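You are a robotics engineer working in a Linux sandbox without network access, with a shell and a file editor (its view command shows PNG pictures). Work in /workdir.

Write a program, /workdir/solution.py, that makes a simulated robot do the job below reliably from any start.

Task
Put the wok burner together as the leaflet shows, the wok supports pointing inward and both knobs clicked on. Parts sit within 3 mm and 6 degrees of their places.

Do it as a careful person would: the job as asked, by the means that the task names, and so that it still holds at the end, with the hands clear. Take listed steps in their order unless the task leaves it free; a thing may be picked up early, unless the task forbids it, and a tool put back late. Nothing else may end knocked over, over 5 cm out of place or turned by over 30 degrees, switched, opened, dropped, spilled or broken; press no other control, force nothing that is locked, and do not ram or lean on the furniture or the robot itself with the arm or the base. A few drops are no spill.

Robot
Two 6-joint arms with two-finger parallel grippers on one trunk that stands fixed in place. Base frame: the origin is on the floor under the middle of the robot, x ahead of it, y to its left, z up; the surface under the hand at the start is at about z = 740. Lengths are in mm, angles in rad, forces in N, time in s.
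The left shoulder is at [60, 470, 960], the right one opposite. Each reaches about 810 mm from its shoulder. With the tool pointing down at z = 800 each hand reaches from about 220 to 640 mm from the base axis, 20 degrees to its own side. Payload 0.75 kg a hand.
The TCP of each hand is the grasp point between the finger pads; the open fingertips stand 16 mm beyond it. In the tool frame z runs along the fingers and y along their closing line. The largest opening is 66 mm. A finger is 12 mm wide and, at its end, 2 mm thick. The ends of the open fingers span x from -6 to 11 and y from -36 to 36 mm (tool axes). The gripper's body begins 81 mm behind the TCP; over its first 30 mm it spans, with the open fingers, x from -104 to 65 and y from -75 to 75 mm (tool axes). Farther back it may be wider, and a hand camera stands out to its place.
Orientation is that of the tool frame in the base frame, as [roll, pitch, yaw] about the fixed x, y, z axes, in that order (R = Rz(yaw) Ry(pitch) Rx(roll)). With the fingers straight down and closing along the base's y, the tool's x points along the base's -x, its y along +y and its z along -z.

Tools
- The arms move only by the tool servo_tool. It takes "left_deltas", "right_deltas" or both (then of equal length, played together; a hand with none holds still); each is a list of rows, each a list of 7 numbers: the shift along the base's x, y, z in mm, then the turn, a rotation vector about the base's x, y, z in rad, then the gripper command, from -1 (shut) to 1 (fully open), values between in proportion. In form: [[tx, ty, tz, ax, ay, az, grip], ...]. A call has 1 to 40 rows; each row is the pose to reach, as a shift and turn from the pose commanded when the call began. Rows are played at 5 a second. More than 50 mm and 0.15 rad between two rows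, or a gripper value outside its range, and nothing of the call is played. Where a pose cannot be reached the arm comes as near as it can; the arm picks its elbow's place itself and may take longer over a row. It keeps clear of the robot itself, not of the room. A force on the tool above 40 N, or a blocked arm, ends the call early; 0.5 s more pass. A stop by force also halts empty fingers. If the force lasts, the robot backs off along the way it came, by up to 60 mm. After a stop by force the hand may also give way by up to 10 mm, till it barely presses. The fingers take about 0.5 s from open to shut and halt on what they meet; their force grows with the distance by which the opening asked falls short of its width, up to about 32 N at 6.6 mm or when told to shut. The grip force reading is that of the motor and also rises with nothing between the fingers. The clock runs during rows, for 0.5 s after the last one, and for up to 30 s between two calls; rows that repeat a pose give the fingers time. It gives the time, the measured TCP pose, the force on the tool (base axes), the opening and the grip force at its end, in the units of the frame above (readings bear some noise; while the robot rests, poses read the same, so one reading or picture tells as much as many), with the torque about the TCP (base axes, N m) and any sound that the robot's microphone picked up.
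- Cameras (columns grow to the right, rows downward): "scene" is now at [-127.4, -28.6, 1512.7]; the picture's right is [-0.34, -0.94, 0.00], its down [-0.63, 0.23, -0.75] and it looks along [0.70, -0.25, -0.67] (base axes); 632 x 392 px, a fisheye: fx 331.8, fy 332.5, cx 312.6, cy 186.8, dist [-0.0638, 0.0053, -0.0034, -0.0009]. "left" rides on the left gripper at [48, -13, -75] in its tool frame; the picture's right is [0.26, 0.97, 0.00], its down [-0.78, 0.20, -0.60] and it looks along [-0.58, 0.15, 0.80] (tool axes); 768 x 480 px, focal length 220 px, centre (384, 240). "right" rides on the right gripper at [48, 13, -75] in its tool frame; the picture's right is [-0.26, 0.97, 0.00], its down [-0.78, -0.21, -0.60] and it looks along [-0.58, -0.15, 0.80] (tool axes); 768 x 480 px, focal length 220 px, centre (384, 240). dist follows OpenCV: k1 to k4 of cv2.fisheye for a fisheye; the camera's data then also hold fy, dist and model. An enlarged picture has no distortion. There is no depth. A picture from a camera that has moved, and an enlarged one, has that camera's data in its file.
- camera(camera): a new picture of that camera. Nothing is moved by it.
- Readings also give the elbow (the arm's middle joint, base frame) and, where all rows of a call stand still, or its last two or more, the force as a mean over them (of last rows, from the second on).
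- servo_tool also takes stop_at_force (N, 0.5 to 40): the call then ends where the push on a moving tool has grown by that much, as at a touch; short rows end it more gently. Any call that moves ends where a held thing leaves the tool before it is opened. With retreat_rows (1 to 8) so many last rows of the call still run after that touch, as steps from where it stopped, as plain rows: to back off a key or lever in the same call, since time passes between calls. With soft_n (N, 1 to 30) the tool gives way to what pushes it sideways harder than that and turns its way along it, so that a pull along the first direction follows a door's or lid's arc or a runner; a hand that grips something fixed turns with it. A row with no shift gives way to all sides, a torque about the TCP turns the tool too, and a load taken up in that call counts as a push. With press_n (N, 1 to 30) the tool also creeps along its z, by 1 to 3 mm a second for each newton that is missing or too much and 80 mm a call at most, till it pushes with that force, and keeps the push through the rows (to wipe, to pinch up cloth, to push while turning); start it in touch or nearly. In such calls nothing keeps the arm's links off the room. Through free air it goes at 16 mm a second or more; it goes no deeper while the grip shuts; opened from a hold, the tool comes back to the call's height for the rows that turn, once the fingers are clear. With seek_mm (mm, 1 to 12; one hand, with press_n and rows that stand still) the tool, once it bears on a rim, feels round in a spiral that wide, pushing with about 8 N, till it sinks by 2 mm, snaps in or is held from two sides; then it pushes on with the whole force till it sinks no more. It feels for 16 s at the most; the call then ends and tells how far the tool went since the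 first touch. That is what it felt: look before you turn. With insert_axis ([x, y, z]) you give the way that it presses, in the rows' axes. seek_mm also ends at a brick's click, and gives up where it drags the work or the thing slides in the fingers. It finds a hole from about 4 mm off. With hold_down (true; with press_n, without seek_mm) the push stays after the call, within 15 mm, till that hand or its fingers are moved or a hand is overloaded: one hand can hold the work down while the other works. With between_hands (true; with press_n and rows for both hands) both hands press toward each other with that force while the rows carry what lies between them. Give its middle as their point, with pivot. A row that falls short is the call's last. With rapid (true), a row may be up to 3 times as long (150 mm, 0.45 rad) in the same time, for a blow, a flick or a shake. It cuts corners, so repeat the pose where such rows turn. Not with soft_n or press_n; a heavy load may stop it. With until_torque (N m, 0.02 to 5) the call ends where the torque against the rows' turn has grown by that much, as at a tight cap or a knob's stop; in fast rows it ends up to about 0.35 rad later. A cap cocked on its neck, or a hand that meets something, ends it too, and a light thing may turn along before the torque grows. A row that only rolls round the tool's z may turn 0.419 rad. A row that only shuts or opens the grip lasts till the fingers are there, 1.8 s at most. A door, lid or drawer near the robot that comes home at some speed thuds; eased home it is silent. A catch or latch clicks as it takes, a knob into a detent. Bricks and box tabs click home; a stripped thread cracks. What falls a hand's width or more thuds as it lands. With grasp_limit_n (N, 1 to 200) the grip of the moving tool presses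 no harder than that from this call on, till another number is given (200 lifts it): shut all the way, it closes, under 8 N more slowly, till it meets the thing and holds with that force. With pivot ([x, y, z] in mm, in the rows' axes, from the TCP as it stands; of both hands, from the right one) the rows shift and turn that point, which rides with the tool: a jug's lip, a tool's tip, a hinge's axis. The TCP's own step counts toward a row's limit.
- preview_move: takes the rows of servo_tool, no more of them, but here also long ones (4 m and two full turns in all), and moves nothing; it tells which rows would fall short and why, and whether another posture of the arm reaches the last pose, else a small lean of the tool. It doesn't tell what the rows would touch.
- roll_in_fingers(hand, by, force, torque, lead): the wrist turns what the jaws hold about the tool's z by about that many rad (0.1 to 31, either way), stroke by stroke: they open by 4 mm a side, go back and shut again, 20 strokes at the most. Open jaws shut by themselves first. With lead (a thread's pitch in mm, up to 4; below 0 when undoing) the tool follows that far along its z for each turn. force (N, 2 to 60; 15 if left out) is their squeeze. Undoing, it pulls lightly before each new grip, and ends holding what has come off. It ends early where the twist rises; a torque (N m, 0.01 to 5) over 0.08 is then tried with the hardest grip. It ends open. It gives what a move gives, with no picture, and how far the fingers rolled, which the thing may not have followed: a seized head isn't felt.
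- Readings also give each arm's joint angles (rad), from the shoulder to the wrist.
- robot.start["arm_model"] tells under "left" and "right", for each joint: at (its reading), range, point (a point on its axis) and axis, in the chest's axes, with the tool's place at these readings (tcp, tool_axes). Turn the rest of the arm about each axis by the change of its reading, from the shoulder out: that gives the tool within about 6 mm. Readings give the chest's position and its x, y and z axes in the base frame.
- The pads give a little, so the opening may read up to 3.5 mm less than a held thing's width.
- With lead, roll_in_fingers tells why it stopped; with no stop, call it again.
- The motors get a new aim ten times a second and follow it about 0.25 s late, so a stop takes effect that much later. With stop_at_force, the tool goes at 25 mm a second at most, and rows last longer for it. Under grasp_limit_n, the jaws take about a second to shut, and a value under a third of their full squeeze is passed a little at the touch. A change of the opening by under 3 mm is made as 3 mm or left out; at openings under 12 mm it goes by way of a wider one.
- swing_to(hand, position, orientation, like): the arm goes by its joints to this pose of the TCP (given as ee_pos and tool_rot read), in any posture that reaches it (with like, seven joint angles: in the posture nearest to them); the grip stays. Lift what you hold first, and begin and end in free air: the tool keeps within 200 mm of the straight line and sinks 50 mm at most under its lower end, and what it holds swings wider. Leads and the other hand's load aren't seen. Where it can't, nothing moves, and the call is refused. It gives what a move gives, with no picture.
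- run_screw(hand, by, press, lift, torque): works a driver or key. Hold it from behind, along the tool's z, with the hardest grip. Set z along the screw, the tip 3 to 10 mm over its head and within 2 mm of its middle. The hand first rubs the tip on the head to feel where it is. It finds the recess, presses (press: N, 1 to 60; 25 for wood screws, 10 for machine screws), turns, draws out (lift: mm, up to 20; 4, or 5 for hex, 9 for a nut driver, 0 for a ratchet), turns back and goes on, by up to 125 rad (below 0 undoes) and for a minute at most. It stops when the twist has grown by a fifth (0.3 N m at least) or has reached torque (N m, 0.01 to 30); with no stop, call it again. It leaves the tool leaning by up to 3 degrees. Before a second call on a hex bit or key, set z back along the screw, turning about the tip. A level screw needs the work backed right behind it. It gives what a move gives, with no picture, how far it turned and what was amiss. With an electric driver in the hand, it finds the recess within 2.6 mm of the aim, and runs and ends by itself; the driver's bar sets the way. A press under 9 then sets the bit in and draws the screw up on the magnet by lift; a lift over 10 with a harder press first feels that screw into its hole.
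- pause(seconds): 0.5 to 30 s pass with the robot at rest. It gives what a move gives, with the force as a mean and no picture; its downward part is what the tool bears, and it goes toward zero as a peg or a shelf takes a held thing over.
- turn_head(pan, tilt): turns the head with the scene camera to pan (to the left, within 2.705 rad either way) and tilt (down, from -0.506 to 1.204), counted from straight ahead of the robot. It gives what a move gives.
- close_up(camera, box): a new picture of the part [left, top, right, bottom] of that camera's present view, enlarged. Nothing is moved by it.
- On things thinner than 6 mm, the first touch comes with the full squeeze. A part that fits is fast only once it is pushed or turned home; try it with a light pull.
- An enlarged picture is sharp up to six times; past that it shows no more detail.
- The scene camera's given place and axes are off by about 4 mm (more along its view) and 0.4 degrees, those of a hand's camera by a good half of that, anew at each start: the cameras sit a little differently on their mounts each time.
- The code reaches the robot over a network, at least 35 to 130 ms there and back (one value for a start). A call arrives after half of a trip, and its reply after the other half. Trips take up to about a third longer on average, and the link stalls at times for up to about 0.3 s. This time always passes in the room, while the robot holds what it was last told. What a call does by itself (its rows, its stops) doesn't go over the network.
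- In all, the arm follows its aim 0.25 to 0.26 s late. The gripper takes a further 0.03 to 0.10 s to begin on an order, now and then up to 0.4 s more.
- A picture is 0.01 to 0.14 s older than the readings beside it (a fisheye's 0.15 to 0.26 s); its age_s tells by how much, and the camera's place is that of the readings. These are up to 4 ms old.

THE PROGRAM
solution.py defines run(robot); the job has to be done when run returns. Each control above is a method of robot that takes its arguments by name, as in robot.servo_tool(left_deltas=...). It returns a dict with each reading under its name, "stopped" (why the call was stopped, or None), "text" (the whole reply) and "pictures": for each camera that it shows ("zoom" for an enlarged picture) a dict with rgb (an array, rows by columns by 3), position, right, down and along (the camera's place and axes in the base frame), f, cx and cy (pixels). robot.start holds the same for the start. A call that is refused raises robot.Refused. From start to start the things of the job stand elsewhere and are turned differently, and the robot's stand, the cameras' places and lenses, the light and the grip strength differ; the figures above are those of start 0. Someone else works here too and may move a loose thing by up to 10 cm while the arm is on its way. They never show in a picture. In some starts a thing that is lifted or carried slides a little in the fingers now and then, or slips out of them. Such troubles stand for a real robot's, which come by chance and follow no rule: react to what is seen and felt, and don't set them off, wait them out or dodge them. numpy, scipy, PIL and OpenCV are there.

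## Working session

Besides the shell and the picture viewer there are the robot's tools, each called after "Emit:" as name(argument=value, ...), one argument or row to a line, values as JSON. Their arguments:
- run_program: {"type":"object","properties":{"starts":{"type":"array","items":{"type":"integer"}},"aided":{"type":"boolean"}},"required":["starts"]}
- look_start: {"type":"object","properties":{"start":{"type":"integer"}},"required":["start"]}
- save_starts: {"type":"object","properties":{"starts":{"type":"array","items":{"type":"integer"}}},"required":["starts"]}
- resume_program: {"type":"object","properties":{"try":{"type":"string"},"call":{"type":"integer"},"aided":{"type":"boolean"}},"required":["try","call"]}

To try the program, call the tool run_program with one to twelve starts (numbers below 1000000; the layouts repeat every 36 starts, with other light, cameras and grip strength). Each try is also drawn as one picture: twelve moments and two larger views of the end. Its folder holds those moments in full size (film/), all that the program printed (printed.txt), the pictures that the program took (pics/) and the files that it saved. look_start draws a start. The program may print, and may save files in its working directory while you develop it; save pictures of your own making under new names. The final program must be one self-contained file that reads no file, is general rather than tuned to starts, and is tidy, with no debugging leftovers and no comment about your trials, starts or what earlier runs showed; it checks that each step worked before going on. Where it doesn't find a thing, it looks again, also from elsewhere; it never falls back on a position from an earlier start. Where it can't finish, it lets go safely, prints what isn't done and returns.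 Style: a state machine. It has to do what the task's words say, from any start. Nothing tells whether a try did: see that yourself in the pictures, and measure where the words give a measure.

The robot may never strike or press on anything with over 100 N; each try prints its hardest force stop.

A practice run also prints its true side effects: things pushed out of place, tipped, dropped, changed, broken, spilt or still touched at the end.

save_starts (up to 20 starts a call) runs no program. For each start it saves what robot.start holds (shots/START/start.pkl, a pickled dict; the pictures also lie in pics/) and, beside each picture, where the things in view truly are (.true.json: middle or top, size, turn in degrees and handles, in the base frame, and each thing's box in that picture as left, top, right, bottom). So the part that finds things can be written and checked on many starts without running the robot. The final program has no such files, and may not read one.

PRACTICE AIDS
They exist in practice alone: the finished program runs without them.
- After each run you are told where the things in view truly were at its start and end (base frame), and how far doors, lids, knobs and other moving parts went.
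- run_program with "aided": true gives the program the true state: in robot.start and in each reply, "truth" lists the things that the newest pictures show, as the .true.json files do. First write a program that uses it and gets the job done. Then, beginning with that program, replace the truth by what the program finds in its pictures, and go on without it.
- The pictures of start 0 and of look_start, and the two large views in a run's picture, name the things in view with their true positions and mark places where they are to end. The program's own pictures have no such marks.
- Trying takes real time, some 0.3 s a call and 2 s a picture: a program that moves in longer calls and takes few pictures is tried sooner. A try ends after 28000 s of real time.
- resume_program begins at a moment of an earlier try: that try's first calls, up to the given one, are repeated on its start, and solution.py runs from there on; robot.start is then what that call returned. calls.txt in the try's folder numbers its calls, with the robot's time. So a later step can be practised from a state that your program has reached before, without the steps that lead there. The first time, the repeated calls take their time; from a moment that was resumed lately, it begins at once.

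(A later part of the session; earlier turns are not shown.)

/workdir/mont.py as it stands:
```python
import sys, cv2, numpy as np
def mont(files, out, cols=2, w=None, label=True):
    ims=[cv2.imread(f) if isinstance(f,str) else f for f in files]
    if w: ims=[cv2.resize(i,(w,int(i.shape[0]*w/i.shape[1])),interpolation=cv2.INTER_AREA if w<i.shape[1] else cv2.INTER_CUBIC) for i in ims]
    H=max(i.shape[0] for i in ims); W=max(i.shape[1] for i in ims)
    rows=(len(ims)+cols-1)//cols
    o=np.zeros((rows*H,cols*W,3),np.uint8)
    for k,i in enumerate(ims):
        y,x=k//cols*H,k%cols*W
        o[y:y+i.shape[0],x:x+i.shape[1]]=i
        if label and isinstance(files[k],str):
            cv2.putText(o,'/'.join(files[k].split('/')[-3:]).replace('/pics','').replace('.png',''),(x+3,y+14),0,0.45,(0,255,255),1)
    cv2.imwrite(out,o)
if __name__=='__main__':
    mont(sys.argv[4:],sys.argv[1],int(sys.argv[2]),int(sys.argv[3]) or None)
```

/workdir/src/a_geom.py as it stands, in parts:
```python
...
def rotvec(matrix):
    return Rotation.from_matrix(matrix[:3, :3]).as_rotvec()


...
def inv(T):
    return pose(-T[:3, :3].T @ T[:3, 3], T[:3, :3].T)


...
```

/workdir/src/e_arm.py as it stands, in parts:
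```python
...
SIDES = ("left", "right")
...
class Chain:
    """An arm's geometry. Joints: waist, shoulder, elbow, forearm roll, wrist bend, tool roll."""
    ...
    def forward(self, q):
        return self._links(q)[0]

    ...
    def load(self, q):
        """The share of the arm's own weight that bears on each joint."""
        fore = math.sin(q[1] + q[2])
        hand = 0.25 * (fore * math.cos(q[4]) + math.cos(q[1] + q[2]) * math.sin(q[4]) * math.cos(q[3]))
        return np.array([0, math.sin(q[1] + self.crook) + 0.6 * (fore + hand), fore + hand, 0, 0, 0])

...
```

Emit:
run_program(
  starts=[4,8,9],
  aided=true,
)

```text
start 4: the program ran to its end; ended at 402 s after 160 calls; force stops 0; side effects: none; picture: runs/011_start4/film.png
truly, at the start (base frame, mm): enamel drip pan middle [576.0, -464.0, 749.0], turned 2.0 degrees; burner head middle [264.0, 171.0, 767.0], turned 126.0 degrees; small flame cap middle [384.0, -299.0, 752.0], turned 114.0 degrees; small flame cap middle [293.0, -449.0, 752.0], turned -141.0 degrees; small flame cap middle [304.0, -217.0, 752.0], turned 56.0 degrees; small flame cap middle [229.0, 29.0, 752.0], turned 155.0 degrees; small flame cap middle [392.0, -218.0, 752.0], turned -38.0 degrees; small flame cap middle [495.0, -259.0, 752.0], turned 5.0 degrees; large flame cap middle [268.0, -366.0, 752.0], turned -13.0 degrees; wind ring middle [449.0, 198.0, 770.0], turned -92.0 degrees; wok support middle [412.0, -515.0, 757.0], turned 7.0 degrees; wok support middle [388.0, -421.0, 757.0], turned -59.0 degrees; wok support middle [589.0, 354.0, 757.0], turned -72.0 degrees; wok support middle [392.0, 413.0, 757.0], turned -50.0 degrees; red valve knob middle [260.0, 318.0, 751.0], turned 30.0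 degrees; black valve knob middle [624.0, 216.0, 751.0], turned -1.0 degrees
truly, at the end (base frame, mm): enamel drip pan middle [576.0, -464.0, 749.0], turned 2.0 degrees; burner head middle [264.0, 171.0, 767.0], turned 126.0 degrees; small flame cap middle [384.0, -299.0, 752.0], turned 114.0 degrees; small flame cap middle [293.0, -449.0, 752.0], turned -141.0 degrees; small flame cap middle [304.0, -217.0, 752.0], turned 56.0 degrees; small flame cap middle [229.0, 29.0, 752.0], turned 155.0 degrees; small flame cap middle [392.0, -218.0, 752.0], turned -38.0 degrees; small flame cap middle [495.0, -259.0, 752.0], turned 5.0 degrees; large flame cap middle [268.0, -366.0, 752.0], turned -13.0 degrees; wind ring middle [449.0, 198.0, 770.0], turned -92.0 degrees; wok support middle [412.0, -515.0, 757.0], turned 7.0 degrees; wok support middle [388.0, -421.0, 757.0], turned -59.0 degrees; wok support middle [589.0, 354.0, 757.0], turned -72.0 degrees; wok support middle [392.0, 413.0, 757.0], turned -50.0 degrees; red valve knob middle [260.0, 318.0, 751.0], turned 30.0 degrees; black valve knob middle [624.0, 216.0, 751.0], turned -1.0 degrees

start 8: the program ran to its end; ended at 404 s after 160 calls; force stops 0; side effects: none; picture: runs/011_start8/film.png
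truly, at the start (base frame, mm): enamel drip pan middle [529.0, -209.0, 749.0], turned -96.0 degrees; burner head middle [379.0, 257.0, 767.0], turned -179.0 degrees; small flame cap middle [280.0, -1.0, 752.0], turned -118.0 degrees; small flame cap middle [401.0, -245.0, 752.0], turned 106.0 degrees; small flame cap middle [352.0, -216.0, 752.0], turned -139.0 degrees; small flame cap middle [339.0, -146.0, 752.0], turned -152.0 degrees; small flame cap middle [377.0, -446.0, 752.0], turned 77.0 degrees; large flame cap middle [482.0, -389.0, 752.0], turned 179.0 degrees; wind ring middle [574.0, 335.0, 770.0], turned 178.0 degrees; wok support middle [362.0, -310.0, 757.0], turned -153.0 degrees; wok support middle [603.0, -340.0, 757.0], turned -23.0 degrees; wok support middle [398.0, 452.0, 757.0], turned -141.0 degrees; wok support middle [652.0, 490.0, 757.0], turned -26.0 degrees; red valve knob middle [339.0, 367.0, 751.0], turned 84.0 degrees; black valve knob middle [425.0, 369.0, 751.0], turned -114.0 degrees; burner frame middle [440.0, 5.0, 785.0], turned -90.0 degrees
truly, at the end (base frame, mm): enamel drip pan middle [529.0, -209.0, 749.0], turned -96.0 degrees; burner head middle [379.0, 257.0, 767.0], turned -179.0 degrees; small flame cap middle [280.0, -1.0, 752.0], turned -118.0 degrees; small flame cap middle [401.0, -245.0, 752.0], turned 106.0 degrees; small flame cap middle [352.0, -216.0, 752.0], turned -139.0 degrees; small flame cap middle [339.0, -146.0, 752.0], turned -152.0 degrees; small flame cap middle [377.0, -446.0, 752.0], turned 77.0 degrees; small flame cap middle [659.0, -472.0, 752.0], turned -54.0 degrees; large flame cap middle [482.0, -389.0, 752.0], turned 179.0 degrees; wind ring middle [574.0, 335.0, 770.0], turned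 178.0 degrees; wok support middle [362.0, -310.0, 757.0], turned -153.0 degrees; wok support middle [603.0, -340.0, 757.0], turned -23.0 degrees; wok support middle [398.0, 452.0, 757.0], turned -141.0 degrees; wok support middle [652.0, 490.0, 757.0], turned -26.0 degrees; red valve knob middle [339.0, 367.0, 751.0], turned 84.0 degrees; black valve knob middle [425.0, 369.0, 751.0], turned -114.0 degrees

start 9: the program ran to its end; ended at 406 s after 160 calls; force stops 0; side effects: none; picture: runs/011_start9/film.png
truly, at the start (base frame, mm): enamel drip pan middle [632.0, -242.0, 749.0], turned -100.0 degrees; burner head middle [391.0, 204.0, 767.0], turned -80.0 degrees; small flame cap middle [507.0, -362.0, 752.0], turned 5.0 degrees; small flame cap middle [447.0, -231.0, 752.0], turned 71.0 degrees; small flame cap middle [331.0, -212.0, 752.0], turned -146.0 degrees; small flame cap middle [317.0, -88.0, 752.0], turned 90.0 degrees; small flame cap middle [322.0, 86.0, 752.0], turned -176.0 degrees; small flame cap middle [394.0, -234.0, 752.0], turned -111.0 degrees; large flame cap middle [390.0, -322.0, 752.0], turned -52.0 degrees; wind ring middle [586.0, 263.0, 770.0], turned -86.0 degrees; wok support middle [473.0, -418.0, 757.0], turned 15.0 degrees; wok support middle [620.0, -426.0, 757.0], turned -118.0 degrees; wok support middle [577.0, 486.0, 757.0], turned 94.0 degrees; wok support middle [369.0, 330.0, 757.0], turned -3.0 degrees; red valve knob middle [410.0, 484.0, 751.0], turned 140.0 degrees; black valve knob middle [496.0, 404.0, 751.0], turned 114.0 degrees
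truly, at the end (base frame, mm): enamel drip pan middle [632.0, -242.0, 749.0], turned -100.0 degrees; burner head middle [391.0, 204.0, 767.0], turned -80.0 degrees; small flame cap middle [507.0, -362.0, 752.0], turned 5.0 degrees; small flame cap middle [447.0, -231.0, 752.0], turned 71.0 degrees; small flame cap middle [331.0, -212.0, 752.0], turned -146.0 degrees; small flame cap middle [317.0, -88.0, 752.0], turned 90.0 degrees; small flame cap middle [322.0, 86.0, 752.0], turned -176.0 degrees; small flame cap middle [394.0, -234.0, 752.0], turned -111.0 degrees; large flame cap middle [390.0, -322.0, 752.0], turned -52.0 degrees; wind ring middle [586.0, 263.0, 770.0], turned -86.0 degrees; wok support middle [473.0, -418.0, 757.0], turned 15.0 degrees; wok support middle [620.0, -426.0, 757.0], turned -118.0 degrees; wok support middle [577.0, 486.0, 757.0], turned 94.0 degrees; wok support middle [369.0, 330.0, 757.0], turned -3.0 degrees; red valve knob middle [410.0, 484.0, 751.0], turned 140.0 degrees; black valve knob middle [496.0, 404.0, 751.0], turned 114.0 degrees
```

```bash
cd /workdir; cat > an8.py <<'E'
from dev import *
np.set_printoptions(precision=1)
for st in (4,8,9):
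    L=pickle.load(open(f'runs/011_start{st}/log.pkl','rb'))
    for side in SIDES:
        print(st,side,'d model',L[0]['d']*1e3)
        for m in 'ABCDE':
            R=[l for l in L if l['side']==side and l['method']==m]
            e=np.array([l['end']-l['aim'] for l in R])*1e3; w=np.array([l['way'] for l in R])
            if m in 'AB':
                out=[]
                for j in range(6):
                    A=np.c_[np.ones(len(e)),w[:,j]]; x=np.linalg.lstsq(A,e[:,j],rcond=None)[0]; out.append((x[0],x[1],np.std(e[:,j]-A@x)))
                out=np.array(out); print('  ',m,'bias',out[:,0],'over',out[:,1],'sd',out[:,2])
            else: print('  ',m,'bias',e.mean(0),'sd',e.std(0))
        print('   creep',np.abs([l['later']-l['end'] for l in L if l['side']==side and 'later' in l]).max(0)*1e3)
E
python3 an8.py
```

```text
4 left d model [ 3.  20.6  8.   2.5  4.5  3. ]
   A bias [-0.4  1.2  0.6  2.6  1.2 -0.6] over [ 0.4 -0.1 -0.2 -0.4  2.3 -0.9] sd [1.2 2.1 3.7 2.8 3.6 3.3]
   B bias [ 0.3  1.4 -1.1 -0.4  1.1  0.6] over [ 0.3  0.6  2.9  0.5 -0.8  0.2] sd [1.3 1.9 3.9 2.6 3.7 4. ]
   C bias [ 0.1  0.8  1.1  0.3 -0.6  0.2] sd [1.  1.7 1.7 2.4 2.8 2.2]
   D bias [ 0.2  0.8 -0.5  0.5  0.6 -0.9] sd [0.7 1.4 2.  1.7 2.3 2.7]
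   E bias [ 0.1 -1.   1.8  1.3  0.7 -0.7] sd [1.  1.8 3.2 1.8 2.7 3.3]
   creep [0.9 1.6 4.5 3.9 1.6 4. ]
4 right d model [ 3.  20.6  8.   2.5  4.5  3. ]
   A bias [ 0.4  1.  -0.3 -0.7  2.1  0.5] over [-0.  -2.   0.5 -0.8  1.5  1.3] sd [1.  1.8 2.6 3.3 3.1 3.7]
   B bias [ 1.3  1.5 -0.7 -2.1 -0.6  3.2] over [ 0.6 -1.   3.3  0.6  0.5  2. ] sd [1.2 1.6 2.7 2.5 3.2 3.9]
   C bias [ 0.7 -0.2  0.6 -0.8  1.2  1.2] sd [0.5 1.1 2.3 1.6 3.6 1.8]
   D bias [ 0.6 -0.4  0.5 -0.2  0.4  0.8] sd [0.7 1.9 2.5 2.5 2.6 2.9]
   E bias [ 0.7 -1.3  1.3  1.   0.2  0.4] sd [1.  1.2 3.6 2.2 2.7 3.5]
   creep [1.3 1.8 3.8 3.8 3.1 5.3]
8 left d model [ 3.  20.6  8.   2.5  4.5  3. ]
   A bias [ 1.3  1.   0.1 -0.8  2.7  2.6] over [-0.4 -1.3  1.8  0.3 -0.1  2.1] sd [1.8 2.3 4.2 3.2 2.3 3.8]
   B bias [ 0.4  0.8 -0.6  0.4  1.1 -1.7] over [ 0.3 -0.7  2.5 -0.7  0.8  2.4] sd [1.  1.7 3.2 3.1 2.9 2.8]
   C bias [ 0.5  1.6 -2.4 -1.3  2.7  0.9] sd [1.7 1.9 3.6 2.1 2.9 3.1]
   D bias [ 0.4  0.9 -0.2 -1.1  1.1  1.7] sd [1.  1.9 4.1 2.6 3.  2.5]
   E bias [ 1.1 -0.5 -0.9 -1.8  3.7  3.5] sd [2.8 2.4 4.  3.3 3.9 5. ]
   creep [2.1 2.8 2.4 2.7 7.8 2.3]
8 right d model [ 3.  20.6  8.   2.5  4.5  3. ]
   A bias [ 0.1  2.6  1.1 -0.4  1.9 -0.2] over [-0.4 -0.8 -3.   0.7  0.5  0.3] sd [1.2 2.8 4.3 2.1 4.6 2.3]
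   B bias [-0.2  2.6 -2.8 -0.2  1.6  0.6] over [ 0.4 -0.4  1.6  0.3  2.8 -0.2] sd [1.2 1.3 2.5 3.2 3.1 4.7]
   C bias [-0.6  1.6 -1.8  1.1  0.9 -1.8] sd [1.8 3.  3.5 2.3 2.5 3.1]
   D bias [-0.5  0.5  0.2 -0.7  0.5 -0.2] sd [1.2 2.7 3.9 2.4 3.9 3.1]
   E bias [-1.3  0.9 -0.2  1.2  1.1 -0.8] sd [1.3 2.1 4.2 1.6 3.6 2.3]
   creep [0.7 2.1 3.9 1.3 1.8 1.1]
9 left d model [ 3.  20.6  8.   2.5  4.5  3. ]
   A bias [ 0.4  2.9 -1.6 -1.1  2.9  1.7] over [-0.5 -0.7  0.1  0.9  0.8  2.8] sd [1.7 1.9 3.1 3.1 3.  3.3]
   B bias [-0.   2.  -1.6 -0.4  1.4 -0.1] over [0.9 0.1 2.  0.5 1.8 1.5] sd [1.  1.5 2.3 2.6 2.9 2.6]
   C bias [ 0.3  1.   0.2  0.1 -0.1 -0.4] sd [1.5 1.8 3.1 2.5 3.8 3.3]
   D bias [ 0.8  0.4  1.3 -0.6  0.9  0.8] sd [1.6 1.5 2.7 2.4 2.4 3.3]
   E bias [ 0.5  0.1  1.4  0.3 -1.5  0.3] sd [2.3 3.3 5.  3.7 3.6 4.6]
   creep [2.8 2.  3.3 6.2 4.6 4.3]
9 right d model [ 3.  20.6  8.   2.5  4.5  3. ]
   A bias [-0.4  1.  -1.2  1.8  2.3 -1. ] over [-0.9 -1.1  0.2 -0.8  1.6  1.2] sd [1.5 1.6 2.8 2.7 3.4 3.6]
   B bias [-0.5  0.8 -0.5  0.3  0.1 -1.4] over [ 0.5 -1.6  0.9  0.2  1.4  0.9] sd [1.2 1.5 2.6 1.9 3.3 2.4]
   C bias [-0.3 -0.7  2.3 -0.5  0.7  0.1] sd [1.2 2.7 4.3 2.5 2.6 2.8]
   D bias [-0.7 -0.4  0.4  1.4  1.  -1.8] sd [1.7 3.4 4.5 2.7 4.2 3.3]
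   E bias [-0.8 -0.9 -1.4  1.4  2.9 -1.2] sd [2.4 2.1 4.2 2.7 3.6 4.3]
   creep [1.9 2.8 3.1 6.9 2.3 5. ]
```

```bash
cd /workdir; cat > an8.py <<'E'
from dev import *
np.set_printoptions(precision=2)
S=pickle.load(open('shots/4/start.pkl','rb'))
for side in SIDES:
    ch=Chain(S,side); E={m:[] for m in 'ABCDE'}; Q={m:[] for m in 'ABCDE'}; seq=[]; cr=[]
    for st in (4,8,9):
        L=[l for l in pickle.load(open(f'runs/011_start{st}/log.pkl','rb')) if l['side']==side]
        for l in L:
            A,B=ch.forward(l['aim']),ch.forward(l['end']); e=np.r_[B[:3,3]-A[:3,3],rotvec(B@inv(A))*1e3]; E[l['method']].append(e); seq.append(e); Q[l['method']].append((l['end']-l['aim'])*1e3)
            if 'later' in l: C=ch.forward(l['later']); cr.append(np.r_[C[:3,3]-B[:3,3],rotvec(C@inv(B))*1e3,(l['later']-l['end'])*1e3*l['way']])
    for m in E: print(side,m,np.mean(E[m],0),np.std(E[m],0))
    seq=np.array(seq); print('lag1',[round(np.corrcoef(seq[1:,k],seq[:-1,k])[0,1],2) for k in range(6)])
    print(np.corrcoef(np.array(Q['B']+Q['A']).T).round(1)); print('creep',np.mean(cr,0),np.std(cr,0))
E
python3 an8.py
```

```text
left A [-0.06  0.51 -0.84  2.89  1.91 -0.13] [0.9  0.73 0.99 2.95 2.96 2.65]
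left B [ 0.02 -0.09 -0.44  0.81  0.82  0.12] [0.81 0.9  1.15 3.37 3.26 2.77]
left C [ 0.04  0.16 -0.53  1.01  1.04  0.23] [0.84 0.62 1.27 2.54 2.54 2.13]
left D [-0.01  0.35 -0.54  1.3   1.34  0.19] [0.63 0.81 1.31 2.59 2.68 2.14]
left E [-0.02  0.51 -0.08  1.21  0.65 -0.3 ] [0.79 0.99 0.89 2.55 2.28 2.4 ]
lag1 [np.float64(-0.01), np.float64(0.2), np.float64(-0.04), np.float64(-0.02), np.float64(-0.11), np.float64(-0.09)]
[[ 1.   0.1 -0.2 -0.6  0.2  0.5]
 [ 0.1  1.  -0.7 -0.2  0.5  0.2]
 [-0.2 -0.7  1.   0.2 -0.5 -0.2]
 [-0.6 -0.2  0.2  1.  -0.2 -0.7]
 [ 0.2  0.5 -0.5 -0.2  1.   0.2]
 [ 0.5  0.2 -0.2 -0.7  0.2  1. ]]
creep [ 0.1  -0.18  0.27 -0.79  0.09  0.15  0.67  0.91  1.42  0.72  1.38 -0.1 ] [0.64 0.5  0.91 1.88 2.75 1.03 0.73 0.71 1.55 2.03 1.96 1.79]
right A [-0.13 -0.07 -0.56 -1.42  1.41 -0.05] [0.71 0.7  1.29 3.46 2.78 2.5 ]
right B [ 0.03  0.17 -0.76 -1.14  0.53 -0.39] [0.71 0.83 0.89 2.72 2.86 3.06]
right C [-0.14 -0.27 -0.31 -1.26  0.87  0.01] [0.79 0.75 1.28 2.51 2.1  1.58]
right D [-0.06 -0.24 -0.12 -0.73  0.6   0.04] [0.64 0.91 1.36 3.31 2.69 1.92]
right E [-0.08 -0.21  0.16 -0.1   1.25 -0.46] [0.89 0.74 1.28 2.04 2.14 2.18]
lag1 [np.float64(0.32), np.float64(0.09), np.float64(-0.07), np.float64(-0.07), np.float64(-0.05), np.float64(-0.1)]
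[[ 1.  -0.1  0.1 -0.5 -0.1  0.6]
 [-0.1  1.  -0.6 -0.1  0.4 -0.1]
 [ 0.1 -0.6  1.  -0.1 -0.6  0.1]
 [-0.5 -0.1 -0.1  1.   0.2 -0.7]
 [-0.1  0.4 -0.6  0.2  1.  -0. ]
 [ 0.6 -0.1  0.1 -0.7 -0.   1. ]]
creep [ 0.02 -0.02 -0.28 -0.31  0.43 -0.27  0.43  1.22  1.84  0.51  0.48  0.64] [0.43 0.4  0.68 1.68 1.27 1.06 0.6  0.65 1.25 1.85 1.35 1.94]
```

```bash
cd /workdir; R=runs/010_start8/v; python3 mont.py v/m.png 3 600 $R/146_*.jpg $R/147_*.jpg $R/148_*.jpg $R/149_*.jpg $R/158_*.jpg $R/194_*.jpg $R/106_*.jpg $R/111_*.jpg $R/130_*.jpg
```

```text
(no output)
```

View /workdir/v/m.png

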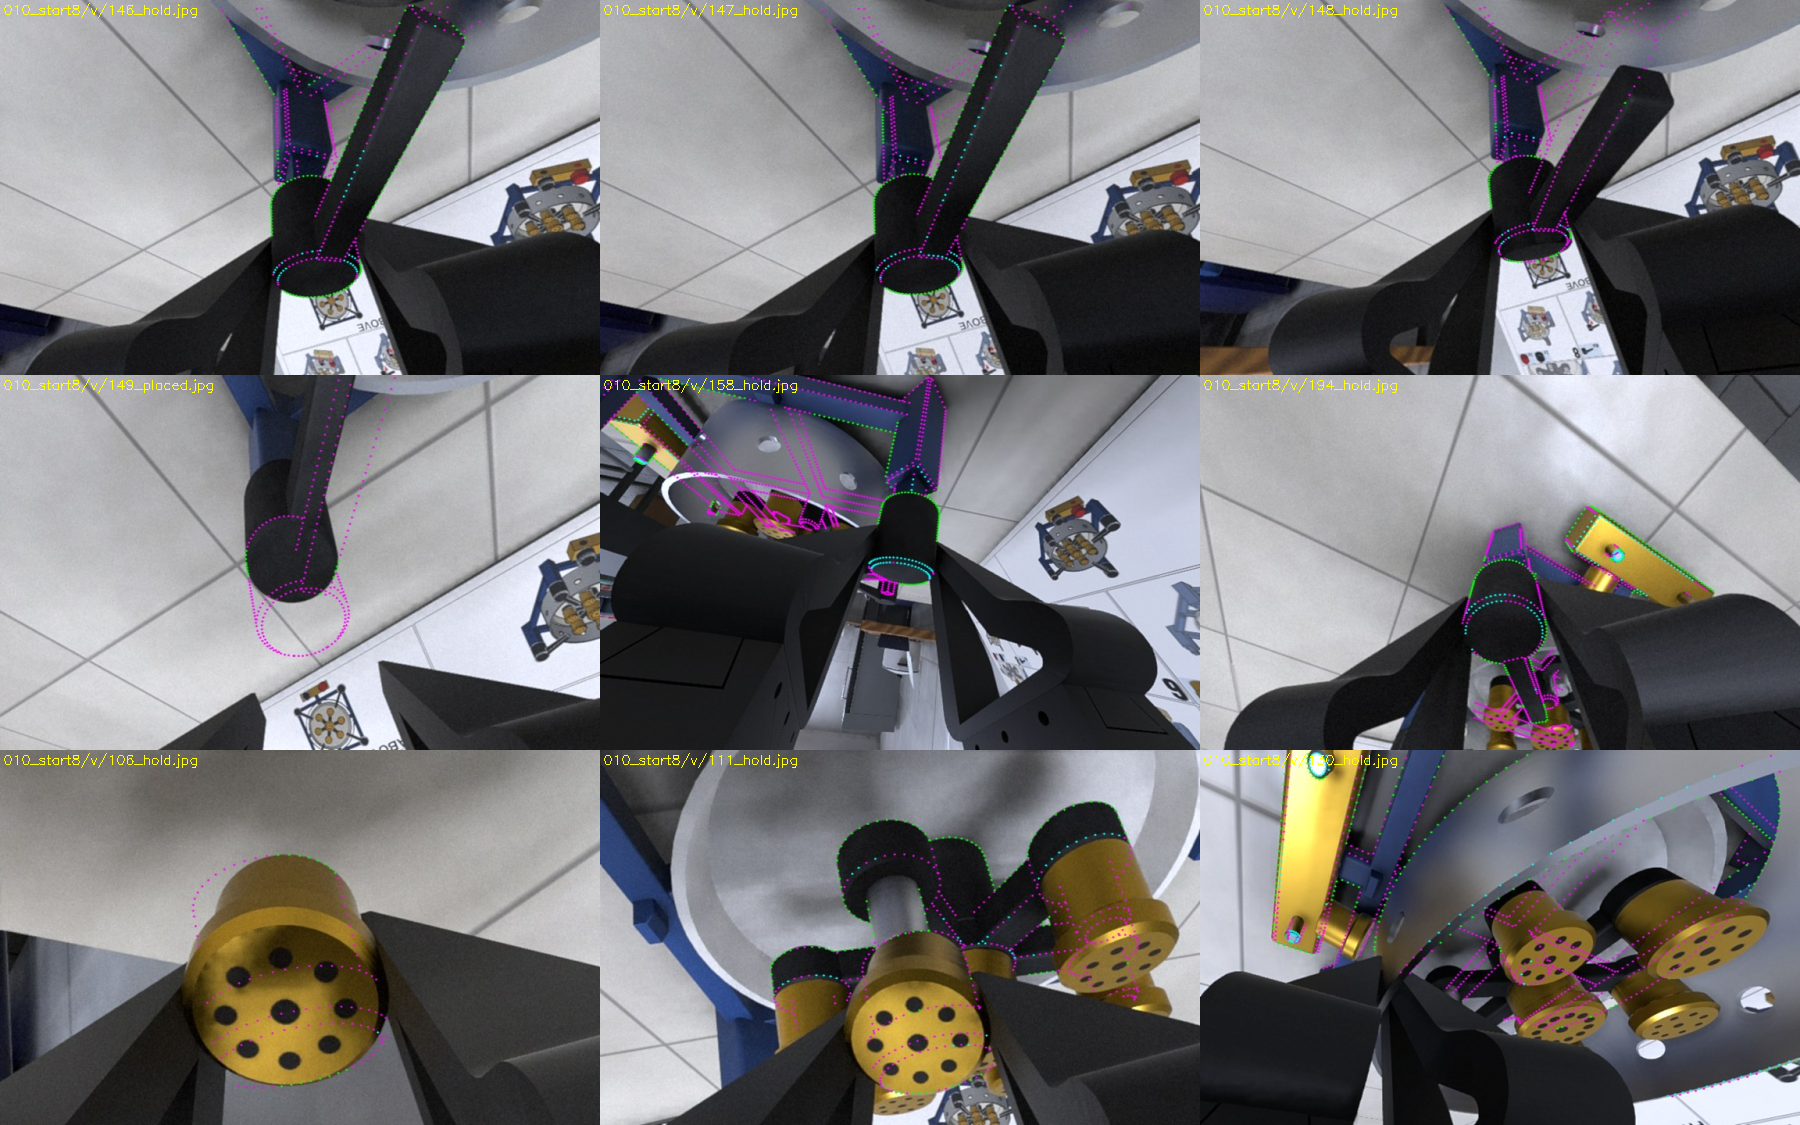

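```bash
cd /workdir; grep -n -E "assembly|^==" runs/010_start8/trace.txt | sed -E 's/ +/ /g' | awk '/==/{n=0; printf "\n%s %s %s: ", $2,$3,$4; next} {n++; if(n<5) printf "%s ", $3; if(n==4) {$1=$2=$3=""; printf "%s", $0}}'; echo; grep -E "  frame|  head" runs/010_start8/trace.txt | sed -E 's/ +/ /g' | awk 'NR%14<2' | head -24
```

```text
drip pan right: 0.56 0.56 0.58 0.61    [-9. 1.2 -8.6 17.7 33.4 20.9]
burner head left: 0.58 0.56 0.58 0.58    [ -5.6 -12.7 22.9 -6.5 -41.7 -4.4]
large cap right: 0.67 0.77 0.79 0.77    [ -9.9 4.3 -15.8 14.4 34.9 26. ]
small cap left: 0.82 0.90 0.91 0.90    [ -5.5 -13.4 23.9 -4.1 -40.2 -6.7]
small cap right: 0.78 0.87 0.86 0.86    [ -8. 4.2 -15.9 9.1 36.5 33.8]
small cap right: 0.70 0.88 0.84 0.85    [-10.4 4.5 -17.3 14.3 39.2 28.1]
small cap right: 0.68 0.73 0.73 0.71    [ -9.8 4.3 -16.5 12.2 36.2 28.3]
small cap right: 0.68 0.79 0.79 0.79    [ -8. 5.9 -19.7 8.2 38.9 34.2]
small cap right: 0.65 0.70 0.69 0.69    [ -8.7 4.2 -17.4 16.3 35.2 19.2]
wind ring left: 0.43 0.41 0.47 0.43    [ -8.5 -8.5 17.5 -8.5 -43.1 5.5]
wok support right: 0.00 0.00 0.00 0.00    [ -6.2 4.7 -16.4 16.3 33.5 19.6]
wok support left: 0.38 0.40 0.40 0.39    [ -5. -12.4 24.6 -9.7 -39.1 5.1]
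wok support left: 0.34 0.33 0.33 0.33    [ -6.7 -18.4 30.9 -11.2 -48.4 0.9]
wok support right: 0.45 0.47 0.41 0.40    [ -9.1 7.5 -25.3 6.8 44.3 31.8]
red knob left: 
red knob left: 
red knob left: 
red knob left: 
 frame 0.53
 head [-0.2 -0.1 28.4] [ 0.3 0.3 -149.6]
 frame 0.71
 head [-0.6 -0.1 28.5] [ 0. -0.1 -149.5]
 frame 0.74
 head [-0.5 0.1 28.6] [ 0.3 -0. -148.5]
 frame 0.58
 head [-0.6 0.5 28.4] [ 0. 0. -148.8]
 frame 0.59
 head [-0.3 0.3 28.1] [ 0.2 0.2 -148.4]
 frame 0.82
 head [-0.3 0.5 28.3] [ 0.3 0.2 -150.4]
 frame 0.58
 head [ 0.5 0.4 28.5] [ 0.7 0.1 -151.3]
 frame 0.61
 head [-0.2 0.6 28.6] [ 0.4 0.3 -151.4]
 frame 0.72
 head [ 1.3 0.3 28.6] [ 0.4 -0.3 -152. ]
 frame 0.55
 head [ 0.5 0.6 28.4] [ 0.4 -0. -153.2]
 frame 0.55
 head [ 0.6 0.6 28.4] [ 0.1 -0.1 -152.3]
```

```bash
cd /workdir; R=runs/010_start8/v; python3 mont.py v/m.png 2 768 $R/141_*.jpg $R/153_*.jpg $R/170_*.jpg $R/187_*.jpg
```

```text
(no output)
```

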